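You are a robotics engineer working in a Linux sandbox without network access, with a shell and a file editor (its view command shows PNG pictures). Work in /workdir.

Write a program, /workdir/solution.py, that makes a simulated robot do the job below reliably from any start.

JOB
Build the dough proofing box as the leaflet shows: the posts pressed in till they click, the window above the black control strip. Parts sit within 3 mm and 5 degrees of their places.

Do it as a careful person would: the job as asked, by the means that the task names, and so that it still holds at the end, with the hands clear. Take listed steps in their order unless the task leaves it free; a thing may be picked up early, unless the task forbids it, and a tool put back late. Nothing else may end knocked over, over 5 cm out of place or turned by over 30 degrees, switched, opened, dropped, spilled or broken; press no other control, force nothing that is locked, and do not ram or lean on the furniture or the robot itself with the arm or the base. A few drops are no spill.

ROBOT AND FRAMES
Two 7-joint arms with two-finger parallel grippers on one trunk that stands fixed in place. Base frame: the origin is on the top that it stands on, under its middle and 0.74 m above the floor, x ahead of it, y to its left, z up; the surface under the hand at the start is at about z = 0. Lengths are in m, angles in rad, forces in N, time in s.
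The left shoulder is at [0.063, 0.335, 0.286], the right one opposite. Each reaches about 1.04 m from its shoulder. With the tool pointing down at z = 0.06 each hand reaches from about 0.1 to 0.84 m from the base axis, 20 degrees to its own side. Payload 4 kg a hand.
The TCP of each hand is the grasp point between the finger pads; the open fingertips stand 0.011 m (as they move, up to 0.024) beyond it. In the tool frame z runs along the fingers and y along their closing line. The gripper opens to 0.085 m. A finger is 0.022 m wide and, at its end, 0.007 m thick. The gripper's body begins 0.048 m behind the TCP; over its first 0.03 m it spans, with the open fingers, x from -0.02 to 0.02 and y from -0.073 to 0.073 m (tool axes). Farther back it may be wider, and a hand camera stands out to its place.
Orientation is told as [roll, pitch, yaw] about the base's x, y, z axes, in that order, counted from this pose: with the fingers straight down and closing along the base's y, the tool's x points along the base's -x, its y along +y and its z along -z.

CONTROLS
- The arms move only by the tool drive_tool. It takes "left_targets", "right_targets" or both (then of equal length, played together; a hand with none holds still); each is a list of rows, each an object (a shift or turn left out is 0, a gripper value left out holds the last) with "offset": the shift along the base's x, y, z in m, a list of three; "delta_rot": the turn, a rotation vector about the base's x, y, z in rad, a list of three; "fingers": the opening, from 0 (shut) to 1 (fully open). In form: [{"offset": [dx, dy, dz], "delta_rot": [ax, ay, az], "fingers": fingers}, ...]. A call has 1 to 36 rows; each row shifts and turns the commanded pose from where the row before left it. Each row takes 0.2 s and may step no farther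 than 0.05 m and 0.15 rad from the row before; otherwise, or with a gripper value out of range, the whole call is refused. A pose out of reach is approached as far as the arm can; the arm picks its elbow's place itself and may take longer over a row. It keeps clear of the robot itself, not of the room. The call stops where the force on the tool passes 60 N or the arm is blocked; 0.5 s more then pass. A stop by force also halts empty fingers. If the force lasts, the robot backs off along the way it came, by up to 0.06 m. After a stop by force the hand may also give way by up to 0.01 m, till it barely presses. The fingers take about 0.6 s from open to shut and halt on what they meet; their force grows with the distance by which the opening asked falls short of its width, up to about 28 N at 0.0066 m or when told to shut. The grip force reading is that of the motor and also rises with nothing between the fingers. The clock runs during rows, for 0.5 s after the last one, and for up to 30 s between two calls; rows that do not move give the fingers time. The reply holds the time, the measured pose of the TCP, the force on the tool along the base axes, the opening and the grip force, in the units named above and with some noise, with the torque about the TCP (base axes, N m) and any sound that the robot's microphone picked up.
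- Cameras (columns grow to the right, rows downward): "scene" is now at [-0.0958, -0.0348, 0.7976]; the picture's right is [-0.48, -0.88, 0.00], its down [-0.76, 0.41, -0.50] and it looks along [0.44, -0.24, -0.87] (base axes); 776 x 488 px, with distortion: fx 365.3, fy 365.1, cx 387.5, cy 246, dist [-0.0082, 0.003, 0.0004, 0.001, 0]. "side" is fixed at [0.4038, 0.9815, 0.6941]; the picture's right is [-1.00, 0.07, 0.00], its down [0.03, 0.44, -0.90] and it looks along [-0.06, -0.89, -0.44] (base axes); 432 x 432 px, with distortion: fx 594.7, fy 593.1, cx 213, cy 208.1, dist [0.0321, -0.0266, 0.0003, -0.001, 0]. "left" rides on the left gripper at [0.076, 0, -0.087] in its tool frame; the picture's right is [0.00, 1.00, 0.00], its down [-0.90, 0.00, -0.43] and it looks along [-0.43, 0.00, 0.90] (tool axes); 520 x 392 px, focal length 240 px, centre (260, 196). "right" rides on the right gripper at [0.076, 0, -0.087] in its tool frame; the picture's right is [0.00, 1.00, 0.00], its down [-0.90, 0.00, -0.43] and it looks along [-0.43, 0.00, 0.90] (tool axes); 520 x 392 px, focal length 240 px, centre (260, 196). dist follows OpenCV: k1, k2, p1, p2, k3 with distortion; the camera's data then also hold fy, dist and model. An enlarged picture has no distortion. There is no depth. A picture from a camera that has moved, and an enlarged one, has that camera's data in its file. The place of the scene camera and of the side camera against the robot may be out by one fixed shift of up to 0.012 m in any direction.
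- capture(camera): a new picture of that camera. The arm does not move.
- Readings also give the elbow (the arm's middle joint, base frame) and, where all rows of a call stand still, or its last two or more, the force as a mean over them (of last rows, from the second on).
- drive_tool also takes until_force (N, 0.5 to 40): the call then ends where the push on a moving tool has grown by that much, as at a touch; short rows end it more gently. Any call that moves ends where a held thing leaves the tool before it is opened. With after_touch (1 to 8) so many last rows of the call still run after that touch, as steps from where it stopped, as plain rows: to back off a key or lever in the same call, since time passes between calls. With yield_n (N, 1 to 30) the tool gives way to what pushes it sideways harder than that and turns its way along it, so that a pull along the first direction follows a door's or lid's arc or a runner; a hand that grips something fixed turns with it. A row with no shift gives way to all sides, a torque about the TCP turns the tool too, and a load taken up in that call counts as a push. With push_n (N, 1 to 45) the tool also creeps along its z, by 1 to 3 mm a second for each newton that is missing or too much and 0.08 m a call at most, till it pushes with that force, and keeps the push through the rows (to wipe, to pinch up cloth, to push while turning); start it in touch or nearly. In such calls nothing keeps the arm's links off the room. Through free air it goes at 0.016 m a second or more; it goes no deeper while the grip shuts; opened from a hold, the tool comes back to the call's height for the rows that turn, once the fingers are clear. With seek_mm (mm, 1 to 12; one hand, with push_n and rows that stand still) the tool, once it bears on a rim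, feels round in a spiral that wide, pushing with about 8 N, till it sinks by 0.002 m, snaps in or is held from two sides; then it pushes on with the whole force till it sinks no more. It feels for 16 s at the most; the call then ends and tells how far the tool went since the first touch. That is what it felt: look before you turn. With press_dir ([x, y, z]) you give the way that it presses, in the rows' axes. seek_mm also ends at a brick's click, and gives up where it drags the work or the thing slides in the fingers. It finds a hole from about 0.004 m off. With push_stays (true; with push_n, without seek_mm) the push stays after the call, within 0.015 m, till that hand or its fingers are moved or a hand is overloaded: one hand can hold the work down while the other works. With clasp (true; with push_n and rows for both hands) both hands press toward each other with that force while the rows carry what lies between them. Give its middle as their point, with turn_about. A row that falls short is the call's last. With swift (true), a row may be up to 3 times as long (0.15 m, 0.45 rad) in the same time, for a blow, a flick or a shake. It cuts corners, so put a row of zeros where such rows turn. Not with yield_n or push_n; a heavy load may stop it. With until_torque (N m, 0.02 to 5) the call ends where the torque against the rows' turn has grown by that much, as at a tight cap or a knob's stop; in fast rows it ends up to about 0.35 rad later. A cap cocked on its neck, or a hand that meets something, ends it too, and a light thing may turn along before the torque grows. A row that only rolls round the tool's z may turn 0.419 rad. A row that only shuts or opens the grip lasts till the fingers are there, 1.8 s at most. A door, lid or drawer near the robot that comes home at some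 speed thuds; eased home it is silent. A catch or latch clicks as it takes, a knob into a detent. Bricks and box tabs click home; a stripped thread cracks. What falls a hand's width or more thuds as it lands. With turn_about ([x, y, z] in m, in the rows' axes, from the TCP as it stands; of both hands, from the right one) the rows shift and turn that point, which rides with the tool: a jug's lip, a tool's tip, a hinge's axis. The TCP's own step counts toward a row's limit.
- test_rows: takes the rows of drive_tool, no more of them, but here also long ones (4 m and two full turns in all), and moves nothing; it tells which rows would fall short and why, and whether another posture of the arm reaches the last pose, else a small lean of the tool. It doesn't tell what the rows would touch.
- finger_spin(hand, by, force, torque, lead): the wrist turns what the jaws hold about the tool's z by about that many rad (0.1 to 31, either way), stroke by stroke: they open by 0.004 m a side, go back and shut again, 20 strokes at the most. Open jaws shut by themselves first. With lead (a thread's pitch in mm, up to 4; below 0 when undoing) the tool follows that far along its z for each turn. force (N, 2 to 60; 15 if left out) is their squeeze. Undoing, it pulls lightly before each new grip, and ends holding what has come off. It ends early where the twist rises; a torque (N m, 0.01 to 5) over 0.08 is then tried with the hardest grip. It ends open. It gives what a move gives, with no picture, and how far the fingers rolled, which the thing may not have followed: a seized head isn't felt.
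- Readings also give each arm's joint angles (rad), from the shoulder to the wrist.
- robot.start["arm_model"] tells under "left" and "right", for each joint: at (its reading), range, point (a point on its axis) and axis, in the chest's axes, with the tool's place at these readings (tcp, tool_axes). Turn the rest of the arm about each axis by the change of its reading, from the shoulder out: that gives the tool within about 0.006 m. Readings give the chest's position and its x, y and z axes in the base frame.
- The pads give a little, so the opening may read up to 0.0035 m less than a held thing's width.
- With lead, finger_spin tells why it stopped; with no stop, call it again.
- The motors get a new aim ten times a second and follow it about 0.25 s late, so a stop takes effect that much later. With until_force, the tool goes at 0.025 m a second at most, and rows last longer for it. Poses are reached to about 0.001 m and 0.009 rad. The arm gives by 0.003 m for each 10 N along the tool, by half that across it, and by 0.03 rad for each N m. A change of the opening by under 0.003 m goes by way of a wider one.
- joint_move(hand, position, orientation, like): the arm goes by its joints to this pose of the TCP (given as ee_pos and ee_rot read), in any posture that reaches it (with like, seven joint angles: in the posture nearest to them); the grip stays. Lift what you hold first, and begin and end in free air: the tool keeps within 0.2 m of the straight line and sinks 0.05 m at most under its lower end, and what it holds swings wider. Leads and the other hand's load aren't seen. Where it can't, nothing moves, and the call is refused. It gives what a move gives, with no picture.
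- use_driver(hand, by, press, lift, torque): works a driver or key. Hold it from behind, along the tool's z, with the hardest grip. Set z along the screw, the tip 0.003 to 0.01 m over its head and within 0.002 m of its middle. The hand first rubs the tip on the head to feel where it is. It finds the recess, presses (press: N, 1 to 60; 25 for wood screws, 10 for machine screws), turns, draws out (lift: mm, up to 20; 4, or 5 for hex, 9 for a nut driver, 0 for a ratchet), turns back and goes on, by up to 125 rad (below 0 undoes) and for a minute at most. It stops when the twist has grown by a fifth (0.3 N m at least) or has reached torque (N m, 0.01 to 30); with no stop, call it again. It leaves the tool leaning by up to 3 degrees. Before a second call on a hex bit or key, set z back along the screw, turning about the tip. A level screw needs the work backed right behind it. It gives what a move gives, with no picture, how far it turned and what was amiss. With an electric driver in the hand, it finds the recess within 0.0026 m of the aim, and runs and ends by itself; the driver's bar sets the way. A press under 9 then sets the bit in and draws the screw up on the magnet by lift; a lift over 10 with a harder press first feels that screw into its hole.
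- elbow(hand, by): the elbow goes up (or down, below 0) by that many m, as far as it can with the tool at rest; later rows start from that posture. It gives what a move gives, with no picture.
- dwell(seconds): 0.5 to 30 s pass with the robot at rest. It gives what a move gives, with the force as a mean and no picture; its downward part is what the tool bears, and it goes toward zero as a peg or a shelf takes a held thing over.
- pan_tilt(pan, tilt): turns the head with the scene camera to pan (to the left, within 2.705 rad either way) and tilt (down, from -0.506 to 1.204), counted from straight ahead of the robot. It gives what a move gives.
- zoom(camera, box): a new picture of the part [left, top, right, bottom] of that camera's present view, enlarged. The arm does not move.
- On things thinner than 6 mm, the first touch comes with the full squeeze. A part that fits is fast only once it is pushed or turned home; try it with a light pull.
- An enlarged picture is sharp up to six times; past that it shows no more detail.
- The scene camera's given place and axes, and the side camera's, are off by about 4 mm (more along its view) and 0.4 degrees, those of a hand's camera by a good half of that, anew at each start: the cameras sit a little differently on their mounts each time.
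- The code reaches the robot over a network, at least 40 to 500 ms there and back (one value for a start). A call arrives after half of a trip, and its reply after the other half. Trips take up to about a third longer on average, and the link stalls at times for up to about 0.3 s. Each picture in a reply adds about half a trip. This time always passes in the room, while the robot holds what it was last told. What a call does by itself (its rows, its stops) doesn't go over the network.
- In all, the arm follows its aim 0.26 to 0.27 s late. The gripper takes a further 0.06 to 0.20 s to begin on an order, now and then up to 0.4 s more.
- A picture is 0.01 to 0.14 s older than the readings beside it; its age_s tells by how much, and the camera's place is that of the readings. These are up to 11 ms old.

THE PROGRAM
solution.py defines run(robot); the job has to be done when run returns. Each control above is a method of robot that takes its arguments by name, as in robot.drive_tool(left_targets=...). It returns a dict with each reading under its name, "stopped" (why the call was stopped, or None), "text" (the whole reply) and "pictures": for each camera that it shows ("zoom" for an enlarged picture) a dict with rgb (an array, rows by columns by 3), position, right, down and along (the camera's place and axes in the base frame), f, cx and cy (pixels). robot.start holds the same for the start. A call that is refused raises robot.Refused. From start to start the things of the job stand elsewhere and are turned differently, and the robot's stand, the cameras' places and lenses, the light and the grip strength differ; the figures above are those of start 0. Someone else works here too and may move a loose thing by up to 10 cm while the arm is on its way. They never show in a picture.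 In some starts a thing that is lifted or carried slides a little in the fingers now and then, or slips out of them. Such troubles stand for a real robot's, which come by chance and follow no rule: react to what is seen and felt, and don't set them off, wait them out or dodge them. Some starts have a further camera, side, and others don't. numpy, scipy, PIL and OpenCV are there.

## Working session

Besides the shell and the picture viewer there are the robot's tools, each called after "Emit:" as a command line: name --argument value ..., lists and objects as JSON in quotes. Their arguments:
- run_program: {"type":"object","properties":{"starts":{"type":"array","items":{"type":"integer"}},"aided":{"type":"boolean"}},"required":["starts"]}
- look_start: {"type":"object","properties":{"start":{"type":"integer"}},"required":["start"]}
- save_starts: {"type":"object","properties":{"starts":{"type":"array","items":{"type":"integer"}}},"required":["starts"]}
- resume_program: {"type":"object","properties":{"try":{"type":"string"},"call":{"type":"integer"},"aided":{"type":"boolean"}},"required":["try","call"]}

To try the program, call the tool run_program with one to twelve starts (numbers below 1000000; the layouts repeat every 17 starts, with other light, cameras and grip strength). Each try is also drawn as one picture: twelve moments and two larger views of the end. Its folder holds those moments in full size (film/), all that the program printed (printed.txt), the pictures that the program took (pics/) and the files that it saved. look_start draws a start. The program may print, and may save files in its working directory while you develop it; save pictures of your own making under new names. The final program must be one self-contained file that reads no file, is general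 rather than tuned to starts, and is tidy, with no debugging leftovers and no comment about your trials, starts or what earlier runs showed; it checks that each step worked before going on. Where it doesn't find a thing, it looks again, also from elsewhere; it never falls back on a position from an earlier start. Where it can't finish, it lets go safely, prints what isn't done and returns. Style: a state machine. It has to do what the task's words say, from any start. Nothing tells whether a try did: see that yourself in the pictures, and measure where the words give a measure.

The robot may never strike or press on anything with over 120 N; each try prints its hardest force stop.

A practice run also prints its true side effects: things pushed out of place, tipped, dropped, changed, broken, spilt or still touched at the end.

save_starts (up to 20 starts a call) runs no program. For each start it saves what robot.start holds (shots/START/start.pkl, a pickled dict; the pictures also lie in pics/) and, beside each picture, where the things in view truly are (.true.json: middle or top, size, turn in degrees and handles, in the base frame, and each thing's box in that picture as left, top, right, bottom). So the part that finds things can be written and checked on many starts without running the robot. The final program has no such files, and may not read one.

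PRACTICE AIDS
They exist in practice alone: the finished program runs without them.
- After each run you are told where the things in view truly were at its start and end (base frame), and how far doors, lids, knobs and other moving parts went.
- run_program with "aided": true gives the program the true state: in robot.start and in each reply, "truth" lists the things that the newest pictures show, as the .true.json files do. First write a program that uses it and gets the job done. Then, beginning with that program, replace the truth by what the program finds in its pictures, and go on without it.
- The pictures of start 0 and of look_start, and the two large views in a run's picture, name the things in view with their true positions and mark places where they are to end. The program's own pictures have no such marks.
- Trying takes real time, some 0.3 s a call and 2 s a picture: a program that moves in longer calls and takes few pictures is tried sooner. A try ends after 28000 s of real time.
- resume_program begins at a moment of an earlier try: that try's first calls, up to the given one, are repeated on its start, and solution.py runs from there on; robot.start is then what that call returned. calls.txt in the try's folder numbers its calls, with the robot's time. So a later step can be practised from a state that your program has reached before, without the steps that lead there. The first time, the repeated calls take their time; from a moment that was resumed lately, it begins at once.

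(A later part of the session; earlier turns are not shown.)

```bash
cd /workdir; cat src/5_world.py
```

```text
# ---------------------------------------------------------------- what is where

FOUND = 0.55
STANDS = {"post stand": POST_STAND_SIZE, "panel stand": PANEL_STAND_SIZE}


class Eyes:
    """The cameras, with the corrections found for their mounts."""

    def __init__(self, link, arms):
        self.link, self.arms = link, arms
        self.whole = dict(link.readings["pictures"])
        self.mounts = {camera: np.zeros(6) for camera in ("scene", *arms)}
        self.taken_from = {side: arm.pose for side, arm in arms.items()}
        self.calibrated = set()

    def view(self, camera, shot, close=False):
        """The picture with the robot's own body hidden; if what matters is close to a hand, only its gripper."""
        boxes = MAST[:1]
        for side, arm in self.arms.items():
            own = side == camera
            boxes = boxes + arm.links()[:2 if own else None] + arm.gripper()[:-1 if own else None]
        return View(shot, self.mounts[camera]).hide(self.arms[camera].gripper()[:-1] if close else boxes)

    def look(self, camera, boxes=(), close=False):
        """A new picture, enlarged on the boxes if any are given."""
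        if boxes:
            aim = View(self.whole[camera], self.mounts[camera])
            points = np.concatenate([shell(box, 1) for box in boxes])
            if camera in self.arms:
                points = apply(self.taken_from[camera] @ inverse(self.arms[camera].pose), points)
            size = np.array(aim.hidden.shape[::-1])
            pixels = np.clip(aim.project(points), 0, size)
            half = size / 2 * max((np.ptp(pixels, axis=0) / size).max(), 1 / 6)
            if half[0] < 0.45 * size[0]:
                middle = np.clip((pixels.min(0) + pixels.max(0)) / 2, half, size - half)
                box = np.round([*(middle - half), *(middle + half)]).astype(int).tolist()
                return self.view(camera, self.link.call("zoom", camera=camera, box=box)["pictures"]["zoom"], close)
        shot = self.link.call("capture", camera=camera)["pictures"][camera]
        if camera == "scene":
            self.whole[camera] = shot
        return self.view(camera, shot, close)

    def glances(self):
        """The head's view as it stands, then turned to either side."""
        yield self.view("scene", self.whole["scene"])
        pan, tilt = self.link.readings["head pan, tilt"]
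        for turn in (-0.3, 0.3, 0):
            self.link.call("pan_tilt", pan=pan + turn, tilt=tilt)
            yield self.look("scene")


class World:
    """Where the table, the base, the stands and the parts are, and how to find them in a view."""

    def __init__(self, arms):
        self.arms = arms
        self.parts = parts_in_order()
        self.where = {}
        self.leaflets = []

    def pose(self, part):
        return (self.arms[part.holder].pose if part.holder in self.arms else self.where[part.holder]) @ part.offset

    def on(self, holder):
        return [part for part in self.parts if part.holder == holder]

    def boxes(self, thing, pad=0.0):
        """The boxes of a thing that has been found and of the parts on it."""
        size = {"base": BASE_SIZE, **STANDS}.get(thing)
        return ([block(self.where[thing], size, pad)] if size else []) + self.part_boxes(self.on(thing), pad)

    def part_boxes(self, parts, pad=0.0):
        return [block(self.pose(part), part.kind.size, pad) for part in parts
                if part.holder in self.where or part.holder in self.arms]

    def solids(self, skip=None):
        """The things on the table but for one part, closely boxed."""
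        sizes = {"base": (*BASE_SIZE[:2], BASE_TOP), **STANDS}
        return [block(self.where[thing], size) for thing, size in sizes.items()] + [
            box for part in self.parts if part is not skip and part.holder in self.where
            for box in solid(part.kind, self.pose(part))]

    def room(self):
        """The walls, the leaflets and the robot's mast."""
        table = self.where["table"]
        walls = [Box(table @ frame(0.5, 1), np.array([0.5, 3, 3])), Box(table @ frame(0, -0.5), np.array([3, 0.5, 3]))]
        return walls + MAST + [Box(leaflet_board(pose) @ frame(0, LEAFLET_LENGTH / 2, -0.08),
                                   np.array([LEAFLET_WIDTH / 2, LEAFLET_LENGTH / 2, 0.08])) for pose in self.leaflets]

    def loose(self):
        """What lies on the table. Beyond the stands, and till they are found, anything may."""
        things = [thing for thing in self.where if thing != "table"]
        known = all(stand in things for stand in STANDS)
        edge_y = max(self.where[stand][1, 3] for stand in STANDS) + 0.15 if known else -2
        unknown = Box(frame(0, edge_y + 2), np.array([2, 2, 0.18 if known else 0.28]))
        return [box for thing in things for box in self.boxes(thing)] + [unknown]

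    def table_places(self, step, yaws):
        places = grid(np.arange(0.02 - TABLE_DEPTH, -0.02, step), np.arange(0.03, 1.6, step), 0, yaws)
        places[:, :3] = apply(self.where["table"], places[:, :3])
        return places

    def find_room(self, view):
        """Finds the table's corner between the two walls, and the leaflets that stand on it."""
        corners = grid(np.arange(0.55, 0.9, 0.02), np.arange(-1.5, -0.35, 0.02), 0, spread(0.12, 7))
        self.where["table"], score = search(view, table_cues, corners, 0.02, 0.04)
        places = self.table_places(0.012, spread(0.4, 9) - np.pi / 2)
        places = places[places[:, 0] > self.where["table"][0, 3] - 0.4]
        self.leaflets = []
        for _ in range(2):
            pose, leaflet_score = search(view, leaflet_cues, places, 0.012, 0.1)
            if leaflet_score > 0.45:
                self.leaflets.append(pose)
                places = places[np.linalg.norm(places[:, :2] - pose[:2, 3], axis=1) > LEAFLET_WIDTH]
        return score > 0.2

    def looks(self, thing):
        """A thing's cues, the steps in place and in turn to search it by, and its edge model."""
        parts = self.on(thing)
        if thing == "base":
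            posts = [part for part in parts if part.kind is POST]
            return (corner_cues if len(posts) == 4 else base_cues, 0.008, 0.1,
                    joined(base_edges, *[moved(lambda eye: post_edges(eye, BASE_TOP - SOCKET_FLOOR), post.offset) for post in posts]))
        if thing == "post stand":
            return post_stand_cues([part.offset[0, 3] for part in parts]), 0.008, 0.1, top_edges(POST_STAND_SIZE, LIGHT)
        if thing == "panel stand":
            white = [(part.offset[1, 3], part.kind.size[0]) for part in parts if part.name != "window"]
            return panel_stand_cues(white), 0.008, 0.1, top_edges((*PANEL_STAND_SIZE[:2], SLOT_FLOOR), LIGHT)
        kind = parts[0].kind
        return *{PAN: (pan_cues, 0.007, 0.2), RACK: (rack_cues, 0.007, 0.1), LID: (lid_cues, 0.01, 0.12)}[kind], kind.edges

    def find(self, thing, view, reach=None):
        """Searches the view for a thing: within reach of where it was, or all over the table."""
        cues, step, turn, _ = self.looks(thing)
        last = self.where.get(thing)
        if reach:
            offsets = np.arange(-reach, reach + step, step)
            yaws = np.arange(-1, 1, turn / np.pi * 2) * np.pi / 2 if reach > 0.05 else spread(3 * turn, 7)
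            places = station(last)[:4] + grid(offsets, offsets, 0, yaws)
        else:
            heading = -np.pi / 2 if last is None else station(last)[3]
            places = self.table_places(step, heading + np.arange(-np.pi / 2, np.pi / 2, turn))
        others = [box for other in self.where if other not in (thing, "table") for box in self.boxes(other)]
        held = self.part_boxes([part for part in self.parts if part.holder in self.arms], 0.003)
        pose, score = search(view.without(held + ([] if reach or last is None and thing in STANDS else others)), cues, places, step, turn)
        if score > FOUND:
            self.where[thing] = pose
            if thing == "base":
                self.face_strip(view)
        return score > FOUND

    def face_strip(self, view):
        """Turns the base's frame round if the view shows the black strip on the other side."""
        places = station(self.where["base"])[:4] + grid(0, 0, 0, (0, np.pi))
        scores = match(view, strip_cues(0), {LIGHT: view.layer(LIGHT, 0)}, places, 0)
        if scores[1] > max(scores[0], 0.3) and not self.on("base"):
            self.where["base"] = frame(*places[1])
        return scores.max() > 0.3

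    def screens(self, thing):
        """The boxes that may screen a thing's own edges."""
        ribs = [block(self.where[thing] @ frame(y=slot), RIB_SIZE) for slot in PANEL_SLOTS if thing == "panel stand"]
        return ribs + [box for part in self.parts if part.name != thing
                for box in self.part_boxes([part], -0.002 if part.kind is POST and part.holder == thing == "base" else 0.002)]

    def measure(self, thing, view, doubt=0.01):
        """Fits a thing's edges in the view, starting from where it is thought to be, give or take the doubt."""
        last = self.where[thing]
        result = fit([view], self.looks(thing)[3], lambda v, _: last @ frame(*v),
                     (doubt, doubt, 0.001 if view.calibrated else 0.005, 6 * doubt),
                     (0.008, 0.005, 0.003, 0.002)[view.calibrated:], self.screens(thing))
        return result._replace(pose=result.pose @ frame(z=-result.values[2]))

    def track(self, thing, view):
        """Brings a thing's pose up to date from a close view, wherever in it the thing is now."""
        last = self.where[thing]
        best = self.measure(thing, view)
        for reach in (0.025, 0.15):
            if self.find(thing, view, reach):
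                best = max(best, self.measure(thing, view), key=lambda result: result.support * result.count)
                self.where[thing] = last
            if best.support > 0.8:
                break
        good = best.support > 0.7 and best.count >= (80 if thing == "base" else 15)
        if good:
            self.where[thing] = best.pose
        return good
```

```bash
cd /workdir; cat src/6_builder.py; cat src/debug.py
```

```text
# ---------------------------------------------------------------- the state machine

LIGHT_TOUCH, FIRM_TOUCH = 3.0, 7.0
HOVER = 0.006
MOST_TRIES = 8
NUDGES = np.array([(0, 0), (0, 0), (1, 0), (-1, 0), (0, 1), (0, -1)]) * 0.002
Plan = namedtuple("Plan", "arm grip seat")


class Builder:
    """Each state is a method that does one step, checks it and gives the next state."""

    def __init__(self, robot):
        self.link = Link(robot)
        self.arms = {side: Arm(self.link, side) for side in ("left", "right")}
        self.eyes = Eyes(self.link, self.arms)
        self.world = World(self.arms)
        self.todo = list(self.world.parts)
        self.plan, self.failed = None, []
        self.misses, self.nudge = 0, np.zeros(2)
        self.parked, self.at_rest = set(), {}

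    def run(self, state):
        while state:
            try:
                state = state()
            except Trouble as trouble:
                print(f"Trouble: {trouble}")
                if state == self.give_up:
                    break
                state = self.give_up if state in (self.survey, self.recover) or not self.todo else self.recover
        print("Not done: " + ", ".join(part.name for part in self.todo) if self.todo else "The proofing box is built.")

    @property
    def part(self):
        return self.todo[0]

    @property
    def arm(self):
        return self.plan.arm

    # ------------------------------------------------------------ moving

    def travel(self, arm, goal, fingers=None):
        """Takes a hand, and what it holds, to a pose by a clear way. Tells whether it kept its load."""
        self.parked.discard(arm.side)
        held = self.world.on(arm.side)
        load = beads([block(part.offset, part.kind.size) for part in held], 0.04)
        lowest = 0.065 - load[:, 2].min() if held else 0.2
        fixed, loose = self.fixed(arm), self.world.loose()
        if not held:
            arm.relax(fixed + loose)
        stations = arm.route(station(goal), fixed, loose, load, lowest)
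        stopped = arm.drive(stations, pace=0.8 if held else 1.0, fingers=fingers)
        if held and not self.holding():
            return False
        if stopped or gap(arm.pose, goal)[0] > 0.015:
            raise Trouble(f"the {arm.side} arm didn't arrive ({stopped})")
        if not held:
            arm.relax(fixed + loose)
        return True

    def park(self, arm):
        """Takes an arm out to its own side, high over the table."""
        if arm.side in self.parked:
            return
        swing, radius = grid(np.linspace(-0.2, 1.3, 7), (0.27, 0.34)).T
        azimuth = arm.outward * swing
        stations = np.column_stack([arm.shoulder + radius[:, None] * np.column_stack([np.cos(azimuth), np.sin(azimuth)]),
                                    np.full(len(swing), 0.36), azimuth, np.zeros((len(swing), 2))])
        boxes = [padded(box, 0.03) for box in self.world.room()[:2]]
        self.travel(arm, frame(*stations[np.argmin(arm.rate(stations, boxes, 0) - swing)]))
        self.parked.add(arm.side)
        self.at_rest[arm.side] = arm.body()

    def other(self, arm):
        return self.arms["left" if arm.side == "right" else "right"]

    def fixed(self, arm):
        """What no part of this arm may come near."""
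        return self.world.room() + arm.links()[:1] + self.other(arm).body()

    def vantage(self, arm, point, height, heading=None):
        """The cost and the pose of the hand that best shows a point from this height."""
        yaw, pitch = grid(np.arange(-np.pi, np.pi, np.pi / 8), (0, -0.25, -0.5)).T
        turns = frame(yaw=yaw, pitch=pitch)[:, :3, :3]
        sight = turns @ [-0.2, 0, -1]
        eyes = point + sight * (height / sight[:, 2:])
        stations = np.column_stack([eyes - turns @ CAMERA, yaw, pitch, 0 * yaw])
        turn = np.abs(wrap(yaw - (station(arm.pose)[3] if heading is None else heading)))
        cost = arm.rate(stations, self.fixed(arm), 0) + turn * (0.3 if heading is None else 2) - pitch
        return cost.min(), frame(*stations[np.argmin(cost)])

    # ------------------------------------------------------------ looking

    def lookouts(self, near):
        """Views of the table: by the head, then by the free hands, nearest to this point first."""
        yield self.eyes.look("scene")
        points = apply(self.world.where["table"], grid((-0.55, -0.27), np.arange(0.25, 1.3, 0.33), 0))
        for point in sorted(points, key=lambda point: np.linalg.norm(point - near)):
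            arm = min(self.arms.values(), key=lambda arm: np.linalg.norm(arm.shoulder - point[:2]))
            self.park(self.other(arm))
            cost, pose = self.vantage(arm, point, 0.46)
            if np.isfinite(cost):
                self.travel(arm, pose)
                yield self.eyes.look(arm.side)

    def find(self, things, near):
        missing = list(things)
        for view in self.lookouts(near):
            missing = [thing for thing in missing if not self.world.find(thing, view)]
            if not missing:
                return
        raise Trouble(f"can't find: {', '.join(missing)}")

    def holding(self):
        return abs(self.arm.reading("opening") - self.part.kind.width) < min(0.006, 0.6 * self.part.kind.width)

    def look_for(self, thing):
        """Measures a thing from close by, after a search if it isn't where it was."""
        arm, world = self.arm, self.world
        for _ in range(3):
            self.park(self.other(arm))
            self.travel(arm, self.vantage(arm, world.where[thing][:3, 3], 0.42)[1])
            if world.track(thing, self.eyes.look(arm.side, world.boxes(thing, 0.05))):
                return
            self.find([thing], world.where[thing][:3, 3])
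        raise Trouble(f"can't make out the {thing}")

    def measure_hold(self):
        """Finds how the part sits between the fingers, where it may have slid down."""
        part, hand = self.part, self.arm.pose
        if part.kind in PANELS:
            return
        pose = self.world.pose(part)
        view = self.eyes.look(self.arm.side, [block(raised(pose, -drop), part.kind.size, 0.012) for drop in (0, 0.02)], True)
        prior = (0.001, 0.0003, 0.002, 0.05 if part.kind is LID else 1e-5, 0.005)
        fits = [fit([view], part.kind.edges, lambda v, _: frame(z=-drop) @ hand @ frame(*v) @ part.offset,
                    prior, (0.003, 0.0015, 0.0008)) for drop in np.arange(-0.004, 0.03, 0.004)]
        result = max(fits, key=lambda result: result.support - 6 * gap(result.pose, pose)[0])
        if result.support > 0.7:
            part.offset = inverse(hand) @ result.pose

    def hand_at_seat(self):
        """The pose of the hand that puts the held part on its seat."""
        return self.world.where["base"] @ self.plan.seat @ frame(*self.nudge) @ inverse(self.part.offset)

    def height_over_seat(self):
        return self.world.pose(self.part)[2, 3] - self.plan.seat[2, 3]

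    def let_go(self, holder, offset):
        """Opens the fingers, leaving the part at this offset on this holder, and draws the hand away."""
        part, arm = self.part, self.arm
        arm.set_fingers(part.kind.gape)
        part.holder, part.offset = holder, offset
        clear = arm.pose @ frame(z=0.04)
        arm.drive([station(clear), station(raised(clear, part.kind.look_height - 0.04))], pace=0.7)

    def put_back(self):
        """Sets the held part down in its slot, or on a free place of the table."""
        part, arm, world = self.part, self.arm, self.world
        holder, offset = part.home
        if holder == part.name:
            place = self.free_place(arm, world.pose(part), np.linalg.norm(part.kind.size[:2]) / 2 + 0.04, inverse(part.offset))
        else:
            place = min((world.where[holder] @ offset @ frame(yaw=turn) for turn in part.kind.turns),
                        key=lambda pose: arm.rate(station(pose @ inverse(part.offset))[None], self.fixed(arm), 0.1)[0])
        if self.travel(arm, raised(place @ inverse(part.offset), 0.06)):
            self.measure_hold()
            target = place @ inverse(part.offset)
            arm.settle(raised(target, 0.035))
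            arm.move(raised(target, -0.004), pace=0.04, until_force=LIGHT_TOUCH)
        if not self.holding() or world.pose(part)[2, 3] > place[2, 3] + 0.012:
            return False
        world.where.setdefault(holder, place)
        self.let_go(holder, offset)
        return True

    def free_place(self, arm, near, radius, grip):
        """The pose on the table nearest to this one that has this much room around it and is easy to grip."""
        world = self.world
        places = world.table_places(0.03, 0)
        margin = np.min([distance(box, places[:, :3]) for box in world.loose() + self.fixed(arm)], 0)
        margin = np.minimum(margin, apply(inverse(world.where["table"]), places[:, :3])[:, 0] + TABLE_DEPTH)
        cost = np.linalg.norm(places[:, :2] - near[:2, 3], axis=1) + 20 * np.maximum(radius - margin, 0)
        best = np.argsort(cost)[:30]
        poses = posed(places[best, None] + grid(0, 0, 0, np.arange(8) * np.pi / 4)).reshape(-1, 4, 4)
        return poses[np.argmin(np.repeat(10 * cost[best], 8) + arm.rate(station(poses @ grip), self.fixed(arm), 0.1))]

    # ------------------------------------------------------------ states

    def survey(self):
        """Finds the walls, clears the head's view and finds every thing of the job."""
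        if not any(self.world.find_room(view) for view in self.eyes.glances()):
            raise Trouble("can't make out the table")
        for arm in self.arms.values():
            self.park(arm)
        self.world.find_room(self.eyes.look("scene"))
        self.find(["base", "post stand", "panel stand", "lid", "rack", "pan"], apply(self.world.where["table"], (-0.5, 0.2, 0)))
        return self.choose

    def choose(self):
        """Picks the arm, the grip and the seat that suit the next part best."""
        if not self.todo:
            return self.finish
        part, kind = self.part, self.part.kind
        part.tries += 1
        if part.tries > MOST_TRIES:
            return self.give_up
        taken = [other.offset for other in self.world.on("base") if other.kind is kind]
        seats = np.array([seat @ frame(yaw=turn) for seat in part.seats for turn in kind.turns
                          if all(gap(seat, other)[0] > 0.02 for other in taken)])
        best, solids = (np.inf, None), self.world.solids(part)
        for leans, offsets in (((0,), (0,)), ((0, -0.15, -0.3, -0.45, 0.15, 0.3, 0.45), kind.offsets)):
            offset, yaw, lean = grid(offsets, np.arange(kind.headings) * 2 * np.pi / kind.headings, leans).T
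            grips = frame(offset, 0, kind.grip_height + 0.008 * np.abs(lean), yaw, lean)
            picks, places = self.world.pose(part) @ grips, self.world.where["base"] @ seats[:, None] @ grips
            free = np.minimum(*(room_left(solids, hand_balls(kind.gape), poses) for poses in (picks, places)))
            picks, places = station(picks), station(places).reshape(-1, 6)
            awkward = 4 * np.abs(lean) + 3 * np.maximum(lean, 0) + 40 * np.abs(offset) + 0.5 * np.abs(np.sin(yaw)) * (kind is POST)
            awkward = awkward + np.where(free < -0.001, np.inf, 3 * np.maximum(1 - free / 0.003, 0))
            for arm in self.arms.values():
                boxes = self.world.room() + arm.links()[:1] + self.at_rest[self.other(arm).side]
                rise = max(kind.entry + 0.03, kind.look_height) + 0.01
                cost = (awkward + arm.rate(picks, boxes, rise) + arm.rate(places, boxes, min(rise, 0.16) - 0.02).reshape(len(seats), -1)
                        + 0.7 * (arm.side in self.parked) + 1.5 * (arm.side not in self.eyes.calibrated))
                for plan in self.failed:
                    cost += 3 * (plan.arm is arm) * (1 + np.outer(*(np.isclose(poses, pose).all((1, 2))
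                                                                    for poses, pose in ((seats, plan.seat), (grips, plan.grip)))))
                seat, grip = np.unravel_index(np.argmin(cost), cost.shape)
                if cost.min() < best[0]:
                    best = (cost.min(), Plan(arm, grips[grip], seats[seat]))
            if best[0] < 3.5:
                break
        if best[1] is None:
            raise Trouble(f"no arm can take the {part.name} to its seat")
        self.plan, self.misses, self.nudge = best[1], 0, np.zeros(2)
        self.plan_cost = best[0]
        self.park(self.other(self.arm))
        return self.approach if self.arm.side in self.eyes.calibrated else self.calibrate

    def calibrate(self):
        """Looks at the base from four places, to find both it and how this hand's camera sits on its mount."""
        arm, world, views = self.arm, self.world, []
        azimuth = np.arctan2(*(world.where["base"][:2, 3] - arm.shoulder)[::-1])
        first = np.copysign(1.2, wrap(station(arm.pose)[3] - azimuth))
        for turn, aside in ((first, 0), (0, 0.08), (0, -0.08), (-first, 0)):
            aim = apply(frame(*world.where["base"][:2, 3], BASE_TOP, azimuth), (0, aside, 0))
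            self.travel(arm, self.vantage(arm, aim, 0.3, azimuth + turn)[1], FULL_OPENING)
            self.link.call("dwell", seconds=0.5)
            views.append(self.eyes.look(arm.side, world.boxes("base", 0.02)))
            if not (world.track("base", views[-1]) and (world.on("base") or world.face_strip(views[-1]))):
                raise Trouble("the base isn't where it was")

        def mounted(values, view):
            view.remount(values[3:])
            return world.where["base"] @ frame(values[0], values[1], 0, values[2])

        result = fit(views, world.looks("base")[3], mounted, [0.01, 0.01, 0.1] + [0.003] * 3 + [0.005] * 3,
                     (0.012, 0.008, 0.004, 0.002, 0.001), world.screens("base"))
        if result.support > 0.8:
            world.where["base"], self.eyes.mounts[arm.side] = result.pose, result.values[3:]
            self.eyes.calibrated.add(arm.side)
            self.part.tries -= 1
        return self.choose

    def approach(self):
        """Goes over the part and looks at it twice on the way down."""
        part, arm, world = self.part, self.arm, self.world
        planned = world.pose(part)
        self.travel(arm, raised(planned @ self.plan.grip, part.kind.look_height), part.kind.gape)
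        for close in (False, True):
            if close:
                arm.move(raised(world.pose(part) @ self.plan.grip, part.kind.size[2] - part.kind.grip_height + 0.04))
            if not world.track(part.holder, self.eyes.look(arm.side, world.boxes(part.holder, 0.03))):
                return self.search
            shift, turn = gap(world.pose(part), planned)
            if shift > 0.035 or turn > 0.25:
                return self.choose
        return self.grip

    def grip(self):
        """Brings the open fingers around the part, shuts them and lifts it clear."""
        part, arm, world = self.part, self.arm, self.world
        target = world.pose(part) @ self.plan.grip
        ready = target @ frame(z=part.kind.size[2] - part.kind.grip_height + 0.032)
        arm.move(ready)
        arm.move(target, until_force=FIRM_TOUCH)
        if gap(arm.pose, target)[0] < 0.004:
            arm.settle(target)
            arm.set_fingers(0)
            if self.holding():
                slide = station(inverse(arm.pose) @ target)
                world.where.pop(part.name, None)
                part.holder, part.offset = arm.side, frame(slide[0], 0, slide[2], 0, slide[4]) @ inverse(self.plan.grip)
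                arm.move(raised(arm.pose, 0.035), pace=0.25)
                return self.carry if self.holding() else self.lost
            arm.set_fingers(part.kind.gape)
        arm.move(ready, pace=0.5)
        self.failed.append(self.plan)
        return self.choose

    def carry(self):
        """Takes the part over its seat."""
        self.measure_hold()
        height = max(self.part.kind.entry + 0.034, 0.1) - self.plan.seat[2, 3]
        return self.align if self.travel(self.arm, raised(self.hand_at_seat(), height)) else self.lost

    def align(self):
        """Looks at the base and at how the part sits in the fingers, and holds the part just over its seat."""
        part, arm, world = self.part, self.arm, self.world
        if part.kind is not LID:
            result = world.measure("base", self.eyes.look(arm.side, world.boxes("base", 0.02)), doubt=0.001)
            if result.support < 0.5:
                raise Trouble("the base isn't where it was")
            if result.support > 0.85:
                world.where["base"] = result.pose
        self.measure_hold()
        hover = raised(self.hand_at_seat(), part.kind.entry + HOVER - self.plan.seat[2, 3])
        arm.move(raised(hover, self.height_over_seat() + self.plan.seat[2, 3] - part.kind.entry - HOVER), pace=0.5)
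        if not arm.move(hover, pace=0.1, until_force=LIGHT_TOUCH):
            arm.settle(hover)
        return self.seat if self.holding() else self.lost

    def seat(self):
        """Lowers the part by touch till it rests on its seat."""
        part, arm = self.part, self.arm
        target = self.hand_at_seat()
        self.link.sounds, self.free_torque = "", np.array(arm.reading("torque"))
        inside = max(part.kind.entry - 0.008 - self.plan.seat[2, 3], 0)
        stopped = arm.move(raised(target, inside), pace=0.025, until_force=part.kind.push)
        for height in [*np.arange(inside - 0.03, 0.01, -0.03), -0.005]:
            stopped = stopped or arm.move(raised(target, height), pace=0.12 if height > 0 else 0.04,
                                          until_force=2 * part.kind.push)
        if self.holding() and self.height_over_seat() > part.kind.slack:
            self.measure_hold()
        if not self.holding():
            return self.lost
        if "snap" in self.link.sounds or self.height_over_seat() < part.kind.slack:
            return self.press if part.kind in (POST, *PANELS) else self.release
        return self.retry

    def press(self):
        """Presses the part home till it clicks."""
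        for force in (15, 25, 38):
            if "snap" not in self.link.sounds:
                self.arm.move(raised(self.arm.pose, -0.006 - 0.0003 * force), pace=0.05, until_force=force)
        if not self.holding():
            return self.lost
        return self.release if "snap" in self.link.sounds or self.part.kind is not POST else self.retry

    def retry(self):
        """Lifts a part that didn't go in and shifts the aim: for a panel, away from the end that bears."""
        part, arm = self.part, self.arm
        self.misses += 1
        if self.misses == len(NUDGES):
            raise Trouble(f"the {part.name} won't go in")
        twist = 0
        if part.kind in PANELS:
            arm.move(raised(arm.pose, -0.0015))
            twist = (np.array(arm.reading("torque")) - self.free_torque) @ self.world.pose(part)[:3, 1]
        D.twist = twist
        self.nudge = self.nudge + [0.0017 * np.sign(twist), 0] if abs(twist) > 0.1 else NUDGES[self.misses]
        arm.move(raised(arm.pose, part.kind.entry + 0.034 - self.world.pose(part)[2, 3]), pace=0.3)
        return self.align if self.holding() else self.lost

    def release(self):
        """Lets go of the seated part and draws the hand away."""
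        self.let_go("base", self.plan.seat)
        return self.check

    def check(self):
        """Looks whether the part sits on its seat."""
        part, world = self.part, self.world
        view = self.eyes.look(self.arm.side, world.boxes("base", 0.02))
        if part.kind is not LID:
            world.track("base", view)
        seated = world.pose(part)
        model = (lambda eye: post_edges(eye, BASE_TOP - SOCKET_FLOOR)) if part.kind is POST else part.kind.edges
        self.last_check = fit([view], model, lambda v, _: seated @ frame(*v), (0.003, 0.003, 0.003, 0.03, 0.02, 0.02),
                              (0.005, 0.003, 0.0015), world.screens(part.name))
        self.todo.pop(0)
        self.failed = []
        return self.choose

    def recover(self):
        """Frees the hand after a step that failed, and looks at the base afresh."""
        if self.plan is None:
            return self.give_up
        self.failed.append(self.plan)
        arm = self.arm
        if self.part.holder == arm.side and not self.put_back():
            return self.lost
        self.look_for("base")
        return self.choose

    def lost(self):
        part, arm = self.part, self.arm
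        near = self.world.pose(part)[:3, 3] * [1, 1, 0]
        arm.set_fingers(FULL_OPENING)
        part.holder, part.offset = part.name, np.eye(4)
        self.eyes.look(arm.side)
        arm.move(raised(arm.pose, max(0.36 - arm.pose[2, 3], 0)))
        azimuth = np.arctan2(*(near[:2] - arm.shoulder)[::-1])
        for turn, ahead, aside in ((0, 0, 0), (1.2, 0.1, 0.0), (0.6, 0, 0.1), (-0.6, 0, -0.1), (-1.2, -0.1, 0)):
            cost, pose = self.vantage(arm, apply(frame(*near, azimuth), (ahead, aside, 0)), 0.38, azimuth + turn)
            if np.isfinite(cost):
                self.travel(arm, pose)
                self.link.call("dwell", seconds=0.5)
                self.eyes.look(arm.side)
                self.eyes.look(arm.side, [block(frame(*near), (0.25, 0.25, 0.02))])
        self.park(arm)
        self.eyes.look("scene")
        if part.kind not in (PAN, RACK, LID):
            return self.give_up
        self.find([part.name], near)
        return self.choose

    def search(self):
        """Looks for a part's holder that isn't where it was."""
        self.find([self.part.holder], self.world.pose(self.part)[:3, 3])
        return self.choose

    def finish(self):
        """Takes both hands away."""
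        for arm in self.arms.values():
            self.park(arm)

    def give_up(self):
        """Sets down what a hand still holds and takes both hands away."""
        if self.todo and self.part.holder in self.arms:
            self.arm.move(raised(self.arm.pose, -self.world.pose(self.part)[2, 3] - 0.01), pace=0.1, until_force=LIGHT_TOUCH)
            self.let_go(self.part.name, np.eye(4))
        if "table" in self.world.where:
            self.finish()


def run(robot):
    builder = Builder(robot)
    builder.run(builder.survey)


# ================= development hooks (not part of the final program)
import pickle, time, copy, traceback, builtins
np.set_printoptions(precision=4, suppress=True, linewidth=200)
D = type("D", (), dict(n=0, fits=[], state="", b=None, truth=[], t0=time.time(), cpu=0))
NAMES = {"base": "proofer base", "pan": "water pan", "rack": "slatted rack", "lid": "proofer lid", "post stand": "post stand", "panel stand": "panel stand",
         "post": "corner post", "back panel": "long back panel", "side panel": "short side panel", "window": "clear window panel"}
_log = []
def print(*a):
    with open("log.txt", "a") as f: builtins.print(*a, file=f)
    if str(a[0]).startswith(("Trouble", "Not done", "The proof")): builtins.print(*a)
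_run = run
def run(robot):
    try:
        if "RESUME" in globals(): resume(robot)
        elif "main" in globals(): main(robot)
        else: _run(robot)
    except Exception:
        print(traceback.format_exc()); builtins.print(traceback.format_exc()[-300:])
import io, base64, zlib
class Pk(pickle.Pickler):
    def persistent_id(self, o):
        if o is D.b.link.robot: return "robot"
        if isinstance(o, (Kind, type)):
            for k, v in globals().items():
                if v is o and k not in ("Rotation",): return k
        if isinstance(o, np.ndarray) and o.ndim == 3 and o.size > 50000: return "zeros %d %d" % o.shape[:2]
def dump(b, state):
    f = io.BytesIO(); Pk(f).dump((b.__dict__, state, D.n, b.link.robot.start.get("arm_model") or D.model, D.truth)); open("s%03d_%s.pk" % (D.n, state), "wb").write(zlib.compress(f.getvalue()))
def undump(data, robot):
    u = pickle.Unpickler(io.BytesIO(zlib.decompress(data)))
    u.persistent_load = lambda k: robot if k == "robot" else np.zeros((*map(int, k.split()[1:]), 3), np.uint8) if k.startswith("zeros") else globals()[k]
    d, state, D.n, D.model, D.truth = u.load()
    rb = type("R", (), dict(start={**d["link"].readings, "arm_model": D.model, "pictures": {}}))
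    b = D.b = Builder(rb); b.__dict__.update(d); return b, state
def resume(robot):
    b, state = undump(base64.b64decode(RESUME), robot)
    if "main" in globals(): main(robot, b)
    else: b.run(getattr(b, state))
def fmt(p):
    s = station(p); return "(%.4f %.4f %.4f y%.1f p%.1f)" % (*s[:3], np.degrees(s[3]), np.degrees(s[4]))
def versus(name, pose, h):
    L = [t for t in D.truth if t["name"] == NAMES[name.rstrip(" 1234")]]
    if not L: return ""
    c = apply(pose, (0, 0, h / 2)); t = min(L, key=lambda t: np.linalg.norm(c - t["centre"]))
    e = (np.array(t["centre"]) - c) @ pose[:3, :3] * 1e3
    return " TRUE-EST(%.1f %.1f %.1f y%.1f tilt%d)" % (*e, wrap(t["yaw"] - np.degrees(station(pose)[3]), 90), t["tilt"])
def hook(cls, name):
    def deco(f):
        old = getattr(cls, name)
        def new(self, *a, **k): return f(old, self, *a, **k)
        new.__name__ = name; setattr(cls, name, new)
    return deco
@hook(Link, "call")
def _(old, self, control, **a):
    r = old(self, control, **a); D.n += 1
    if "truth" in r and r.get("pictures"): D.truth = r["truth"]
    if control == "drive_tool":
        h = "left" if "left_targets" in a else "right"
        extra = [(k, v) for k, v in r.items() if k not in self.robot.start and "allow" not in k and "so far" not in k and not k.startswith("stopped")]
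        if r["stopped"] or extra or "until_force" in a or "push_n" in a or "fingers" in a[h + "_targets"][0] and len(a[h + "_targets"]) == 1:
            print("      #%d" % D.n, h[0], fmt(D.b.arms[h].pose), "F", r[h + "_wrist_force"], "T", r[h + "_torque"], "op", r[h + "_opening"], str(r["stopped"] or "")[:70], extra or "")
    return r
@hook(Eyes, "view")
def _(old, self, camera, shot, close=False):
    v = old(self, camera, shot, close); b = D.b
    part = b.todo[0].name if b.todo else "end"
    d = dict(shot={**shot, "rgb": cv2.imencode(".png", np.asarray(shot["rgb"]))[1]}, camera=camera, close=close, mount=self.mounts[camera].copy(), truth=D.truth,
             readings={k: x for k, x in self.link.readings.items() if k not in ("pictures", "text", "truth")}, model=self.link.robot.start.get("arm_model") or D.model,
             where=copy.deepcopy(b.world.where), leaflets=list(b.world.leaflets), parts=[(p.holder, p.offset.copy()) for p in b.world.parts], part=part, state=D.state,
             plan=b.plan and (b.plan.arm.side, b.plan.grip, b.plan.seat))
    pickle.dump(d, open("v%03d_%s_%s_%s.pkl" % (D.n, part.replace(" ", ""), D.state, camera), "wb"))
    return v
_fit, _search = fit, search
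def fit(*a, **k):
    D.fit = _fit(*a, **k); D.fits.append(D.fit); return D.fit
def search(*a, **k):
    D.search = _search(*a, **k); return D.search
def height(w, thing):
    return {"base": BASE_SIZE, **STANDS}[thing][2] if thing in ("base", *STANDS) else w.on(thing)[0].kind.size[2]
@hook(World, "find")
def _(old, self, thing, view, reach=None):
    r = old(self, thing, view, reach)
    print("    #%d find" % D.n, thing, reach, "%.2f" % D.search[1], (fmt(self.where[thing]) + versus(thing, self.where[thing], height(self, thing))) if r else "NO"); return r
@hook(World, "measure")
def _(old, self, thing, view, **k):
    r = old(self, thing, view, **k)
    print("    #%d measure" % D.n, thing, "%.2f/%d" % (D.fit.support, D.fit.count), np.round(D.fit.values * 1e3, 1), versus(thing, D.fit.pose, height(self, thing))); return r
@hook(World, "find_room")
def _(old, self, view):
    r = old(self, view); print("    room", r, fmt(self.where["table"]), [fmt(p) for p in self.leaflets]); return r
@hook(Builder, "measure_hold")
def _(old, self, *a):
    D.fits = []; r = old(self, *a); p = self.part
    if not D.fits: self.eyes.look(self.arm.side, self.world.part_boxes([p], 0.015))
    nominal = self.arm.pose @ inverse(self.plan.grip); h = self.world.pose(p)
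    print("    #%d hold" % D.n, "%.2f" % max([f.support for f in D.fits] + [0]), "nominal", versus(p.name, nominal, p.kind.size[2]), "fit", versus(p.name, h, p.kind.size[2]), "p%.1f" % np.degrees(station(inverse(nominal) @ h)[4]))
    if D.state == "align" and EXTRA: self.eyes.look("scene", self.world.part_boxes([p], 0.03))
    return r
EXTRA = False
_names = list(Builder.__dict__)
for _name in [n for n in _names[_names.index("survey"):] if not n.startswith("_")]:
    @hook(Builder, _name)
    def _(old, self, name=_name):
        D.state, D.b = name, self
        print("#%d t=%.0f real=%.0f %s %s" % (D.n, self.link.readings["clock"], time.time() - D.t0, name.upper(), self.todo[0].name if self.todo else ""))
        if name in ("choose", "lost", "recover", "experiment"): dump(self, name)
        r = old(self)
        if name == "choose" and self.todo and self.plan: print("    plan", self.plan.arm.side, "grip", fmt(self.plan.grip), "seat", fmt(self.plan.seat), "cost %.2f" % getattr(self, "plan_cost", 0))
        if name == "calibrate": print("    mount %.2f/%d" % (D.fit.support, D.fit.count), np.round(self.eyes.mounts[self.arm.side] * 1e3, 2), versus("base", self.world.where["base"], 0.039))
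        if name in ("seat", "press") and self.part.holder in self.arms: print("    over seat %.1f" % (1e3 * self.height_over_seat()), self.link.sounds.split())
        if name == "retry": print("    nudge", self.nudge * 1e3, "twist", D.__dict__.get("twist"), "aim error", inverse(self.world.where["base"] @ self.plan.seat)[:2] @ self.world.pose(self.part)[:, 3] * 1e3)
        if name == "check":
            for p in self.world.on("base")[-1:]: print("    placed", p.name, versus(p.name, self.world.pose(p), p.kind.size[2]), "fit %.2f/%d" % (D.fit.support, D.fit.count), np.round(D.fit.values * 1e3, 1))
        return r
```

```bash
cd /workdir; cat tmp/xc.py; echo ------; cat tmp/ed.py; echo ------; cat tmp/lib.py; echo -----; cat tmp/lg.sh tmp/pm.py tmp/pl.sh; echo ----; tail -32 tmp/x2.py
```

```text
def say(*a): builtins.print(*a)
def tr(b, name="short", tag="", pic=True):
    if pic: b.eyes.look("scene", [block(frame(*b.arm.pose[:2, 3]), (0.22, 0.22, 0.15))])
    t = min([t for t in D.truth if name in t["name"]] or [None], key=lambda t: np.linalg.norm(np.array(t["centre"]) - b.arm.pose[:3, 3]) if t else 0)
    a = b.arm
    say(tag, t and (t["centre"], t["yaw"], t["tilt"], t["foot_top_z"]), "| hand", np.round(station(a.pose), 4), "op", a.reading("opening"), "F", b.link.readings.get(a.side + "_mean force", a.reading("wrist_force")), str(b.link.readings.get("stopped"))[24:60])
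    return t
def rx(a): return rigid((0, 0, 0), (a, 0, 0))
------
def ed(f,*pairs):
    p='/workdir/src/'+f; s=open(p).read()
    for a,b in zip(pairs[::2],pairs[1::2]):
        assert s.count(a)==1,(f,s.count(a),a)
        s=s.replace(a,b)
    open(p,'w').write(s)
def fn(f,name,new,cls=None):
    """replace a whole def (or add after, if new starts with +)"""
    import re
    p='/workdir/src/'+f; L=open(p).read().split('\n'); k=0
    if cls: k=[i for i,l in enumerate(L) if l.startswith('class '+cls)][0]
    i=[i for i,l in enumerate(L) if i>=k and re.match(r'\s*def '+name+r'\(',l)][0]
    ind=len(L[i])-len(L[i].lstrip()); j=i+1
    while j<len(L) and (not L[j].strip() or len(L[j])-len(L[j].lstrip())>ind): j+=1
    while not L[j-1].strip(): j-=1
    if new.startswith('+'): L[j:j]=['']*(1 if ind else 2)+new[1:].strip('\n').split('\n')
    elif not new: del L[i:j+(1 if ind else 2)]
    else: L[i:j]=new.strip('\n').split('\n')
    open(p,'w').write('\n'.join(L))
------
import sys,pickle,time,glob,copy,os
exec(''.join(open(f).read() for f in sorted(glob.glob('/workdir/src/[1-9]_*.py'))))
np.set_printoptions(precision=3,suppress=True,linewidth=200)
NAMES = {"base": "proofer base", "pan": "water pan", "rack": "slatted rack", "lid": "proofer lid", "post stand": "post stand", "panel stand": "panel stand",
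         "post": "corner post", "back panel": "long back panel", "side panel": "short side panel", "window": "clear window panel"}
def fmt(p):
    s = station(p); return "(%.4f %.4f %.4f y%.1f p%.1f)" % (*s[:3], np.degrees(s[3]), np.degrees(s[4]))
def versus(T,name, pose, h):
    L = [t for t in T if t["name"] == NAMES[name.rstrip(" 1234")]]
    if not L: return ""
    c = apply(pose, (0, 0, h / 2)); t = min(L, key=lambda t: np.linalg.norm(c - t["centre"]))
    e = (np.array(t["centre"]) - c) @ pose[:3, :3] * 1e3
    return " T-E(%.1f %.1f %.1f y%.1f tilt%d)" % (*e, wrap(t["yaw"] - np.degrees(station(pose)[3]), 90), t["tilt"])
class S: pass
def load(f):
    if not os.path.exists(f): f=sorted(glob.glob('/workdir/runs/'+f.replace(':','*/v')+'*.pkl'))[0]
    d=pickle.load(open(f,'rb')); s=S(); s.d=d; s.f=f
    d['shot']['rgb']=cv2.imdecode(d['shot']['rgb'],1)
    rb=S(); rb.start={**d['readings'],'arm_model':d['model'],'pictures':{}}
    s.b=b=Builder(rb); w=s.w=b.world; w.where=d['where']; w.leaflets=d['leaflets']
    for p,(h,o) in zip(w.parts,d['parts']): p.holder,p.offset=h,o
    b.eyes.mounts[d['camera']]=d['mount']; s.v=b.eyes.view(d['camera'],d['shot'],d.get('close',False)); s.T=d['truth']
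    s.part=([p for p in w.parts if p.name==d['part']] or [None])[0]
    if s.part: b.todo=w.parts[w.parts.index(s.part):]
    if d['plan']: b.plan=Plan(b.arms[d['plan'][0]],*d['plan'][1:3])
    return s
def canvas(s,k=2,mask=True):
    img=np.clip(s.v.rgb[:,:,::-1],0,255).astype('u1'); s.k=k
    img=cv2.resize(img,None,fx=k,fy=k,interpolation=cv2.INTER_CUBIC)
    if mask:
        c,_=cv2.findContours(cv2.resize(s.v.hidden,None,fx=k,fy=k,interpolation=cv2.INTER_NEAREST),cv2.RETR_LIST,cv2.CHAIN_APPROX_SIMPLE); cv2.drawContours(img,c,-1,(255,0,255),1)
    cv2.putText(img,'/'.join(s.f.split('/')[-2:])[:-4],(3,14),0,0.5,(0,0,255),1); s.img=img; return img
def dots(s,pix,col,r=1):
    for p in pix:
        if np.isfinite(p).all() and np.abs(p).max()<9999: cv2.circle(s.img,tuple(np.round((p*s.k-0.5)*16).astype(int)),int(r*16),col,-1,cv2.LINE_AA,4)
def edges(s,model,pose,reach=0.003,screens=()):
    E=Edges(*map(np.concatenate,zip(*model(apply(inverse(pose),s.v.eye)))))
    dots(s,s.v.project(apply(pose,E.point)),(0,255,0),0.8)
    if reach: dots(s,trace(s.v,model,pose,reach,screens)[1],(0,0,255),0.8)
def wire(s,b,col=(255,128,0)):
    P=s.v.project(apply(b.pose,grid(both(1),both(1),both(1))*b.half))*s.k
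    for i in range(8):
        for k in(1,2,4):
            if not i&k: cv2.line(s.img,tuple(np.clip(P[i],-9999,9999).astype(int)),tuple(np.clip(P[i|k],-9999,9999).astype(int)),col,1)
def tile(ims,cols,out='/workdir/tmp/a.png'):
    H=max(i.shape[0] for i in ims); W=max(i.shape[1] for i in ims); M=np.zeros(((len(ims)+cols-1)//cols*H,cols*W,3),np.uint8)
    for k,i in enumerate(ims): r,c=divmod(k,cols); M[r*H:r*H+i.shape[0],c*W:c*W+i.shape[1]]=i
    cv2.imwrite(out,M)
def tpose(s,name):
    L=[t for t in s.T if t['name']==NAMES[name]]
    return L and frame(*L[0]['centre'][:2],0,np.radians(L[0]['yaw']))
-----
#!/bin/bash
# usage: lg.sh run from to [extra grep -v]
sed -e 's/TRUE-EST/TE/g; s/stopped in row [0-9]* (\(left\|right\) hand): //; s/the force on the tool changed by as\( m[uch]*\)\?/TOUCH/; s/\[(.left_mean force.*//; s/ 0.0000//g; s/ real=[0-9]*//; s/ p-\?0.0)/)/g; s/ tilt0//g; s/  */ /g' /workdir/runs/$1/log.txt | awk -v a=$2 -v b=$3 '{ if (match($0,/#[0-9]+/)) n=substr($0,RSTART+1,RLENGTH-1)+0; if (n>=a && n<=b) print }' | grep -v "CHOOSE\|RELEASE\|CHECK\|GRIP\|SEAT${4:+\|$4}" | cut -c1-170
import sys,glob,cv2,numpy as np
fs=sorted(glob.glob('/workdir/runs/%s*/pics/*.png'%sys.argv[1])); fs=[fs[i] for i in eval(sys.argv[2])] if len(sys.argv)>2 else fs
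k=float(sys.argv[3]) if len(sys.argv)>3 else 0.6; cols=int(sys.argv[4]) if len(sys.argv)>4 else 3
ims=[]
for f in fs:
    i=cv2.resize(cv2.imread(f),None,fx=k,fy=k,interpolation=cv2.INTER_AREA); cv2.putText(i,f.split('/')[-1][:-4],(3,14),0,0.5,(0,0,255),1); ims.append(i)
H=max(i.shape[0] for i in ims); W=max(i.shape[1] for i in ims); M=np.zeros(((len(ims)+cols-1)//cols*H,cols*W,3),np.uint8)
for k,i in enumerate(ims): r,c=divmod(k,cols); M[r*H:r*H+i.shape[0],c*W:c*W+i.shape[1]]=i
cv2.imwrite('/workdir/tmp/a.png',M)
cd /workdir; export OMP_NUM_THREADS=1 OPENBLAS_NUM_THREADS=1; (python3 tmp/fake.py "range(9)" > tmp/o1.txt 2>&1 &  python3 tmp/fake.py "range(9,17)" > tmp/o2.txt 2>&1; wait); cat tmp/o1.txt tmp/o2.txt | grep -v "is built" | cut -c1-260
----
def say(*a): builtins.print(*a)
def tr(b, name="short", tag="", pic=True):
    if pic: b.eyes.look("scene", [block(frame(*b.arm.pose[:2, 3]), (0.22, 0.22, 0.15))])
    t = min([t for t in D.truth if name in t["name"]] or [None], key=lambda t: np.linalg.norm(np.array(t["centre"]) - b.arm.pose[:3, 3]) if t else 0)
    a = b.arm
    say(tag, t and (t["centre"], t["yaw"], t["tilt"], t["foot_top_z"]), "| hand", np.round(station(a.pose), 4), "op", a.reading("opening"), "F", b.link.readings.get(a.side + "_mean force", a.reading("wrist_force")), str(b.link.readings.get("stopped"))[24:60])
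    return t
def rx(a): return rigid((0, 0, 0), (a, 0, 0))
def main(robot, b):
    arm = b.arm
    C = frame(0.499, -0.441, 0, np.radians(91)) @ frame(SHORT_PANEL / 2, PANEL_HEIGHT / 2, 0, np.pi / 4)   # x out along the bisector
    w = 0.06; op = w + 0.008
    hold = C @ frame(-w / 2 + 0.011, 0, finger_length(op), np.pi)
    say(arm.rate(station(raised(hold, 0.0))[None], b.fixed(arm), 0.1))
    b.travel(arm, raised(hold, 0.03), op)
    arm.move(raised(hold, 0.006)); arm.settle(raised(hold, 0.004))
    arm.move(raised(hold, -0.004), until_force=2, pace=0.05); tr(b, tag="touch %.4f" % hold[2, 3], pic=False)
    arm.settle(raised(arm.pose, 0.0022)); tr(b, tag="up", pic=False)
    tips = lambda: b.eyes.look("right", [Box(arm.pose @ frame(z=-0.01), np.array([0.02, 0.05, 0.015]))], True)
    tips()
    arm.set_fingers(0); tr(b, tag="shut %s" % arm.reading("grasp_force")); tips()
    arm.move(raised(arm.pose, 0.03), pace=0.2); tr(b, tag="lift"); tips()
    for k in range(2): b.link.call("dwell", seconds=10); tr(b, tag="dwell")
    arm.move(raised(arm.pose, 0.1), pace=0.6); tr(b, tag="lift")
    arm.move(frame(0.0, 0.1) @ arm.pose @ frame(pitch=0.8), pace=0.6); tr(b, tag="tilt"); tips()
    dump(b, "experiment")
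```

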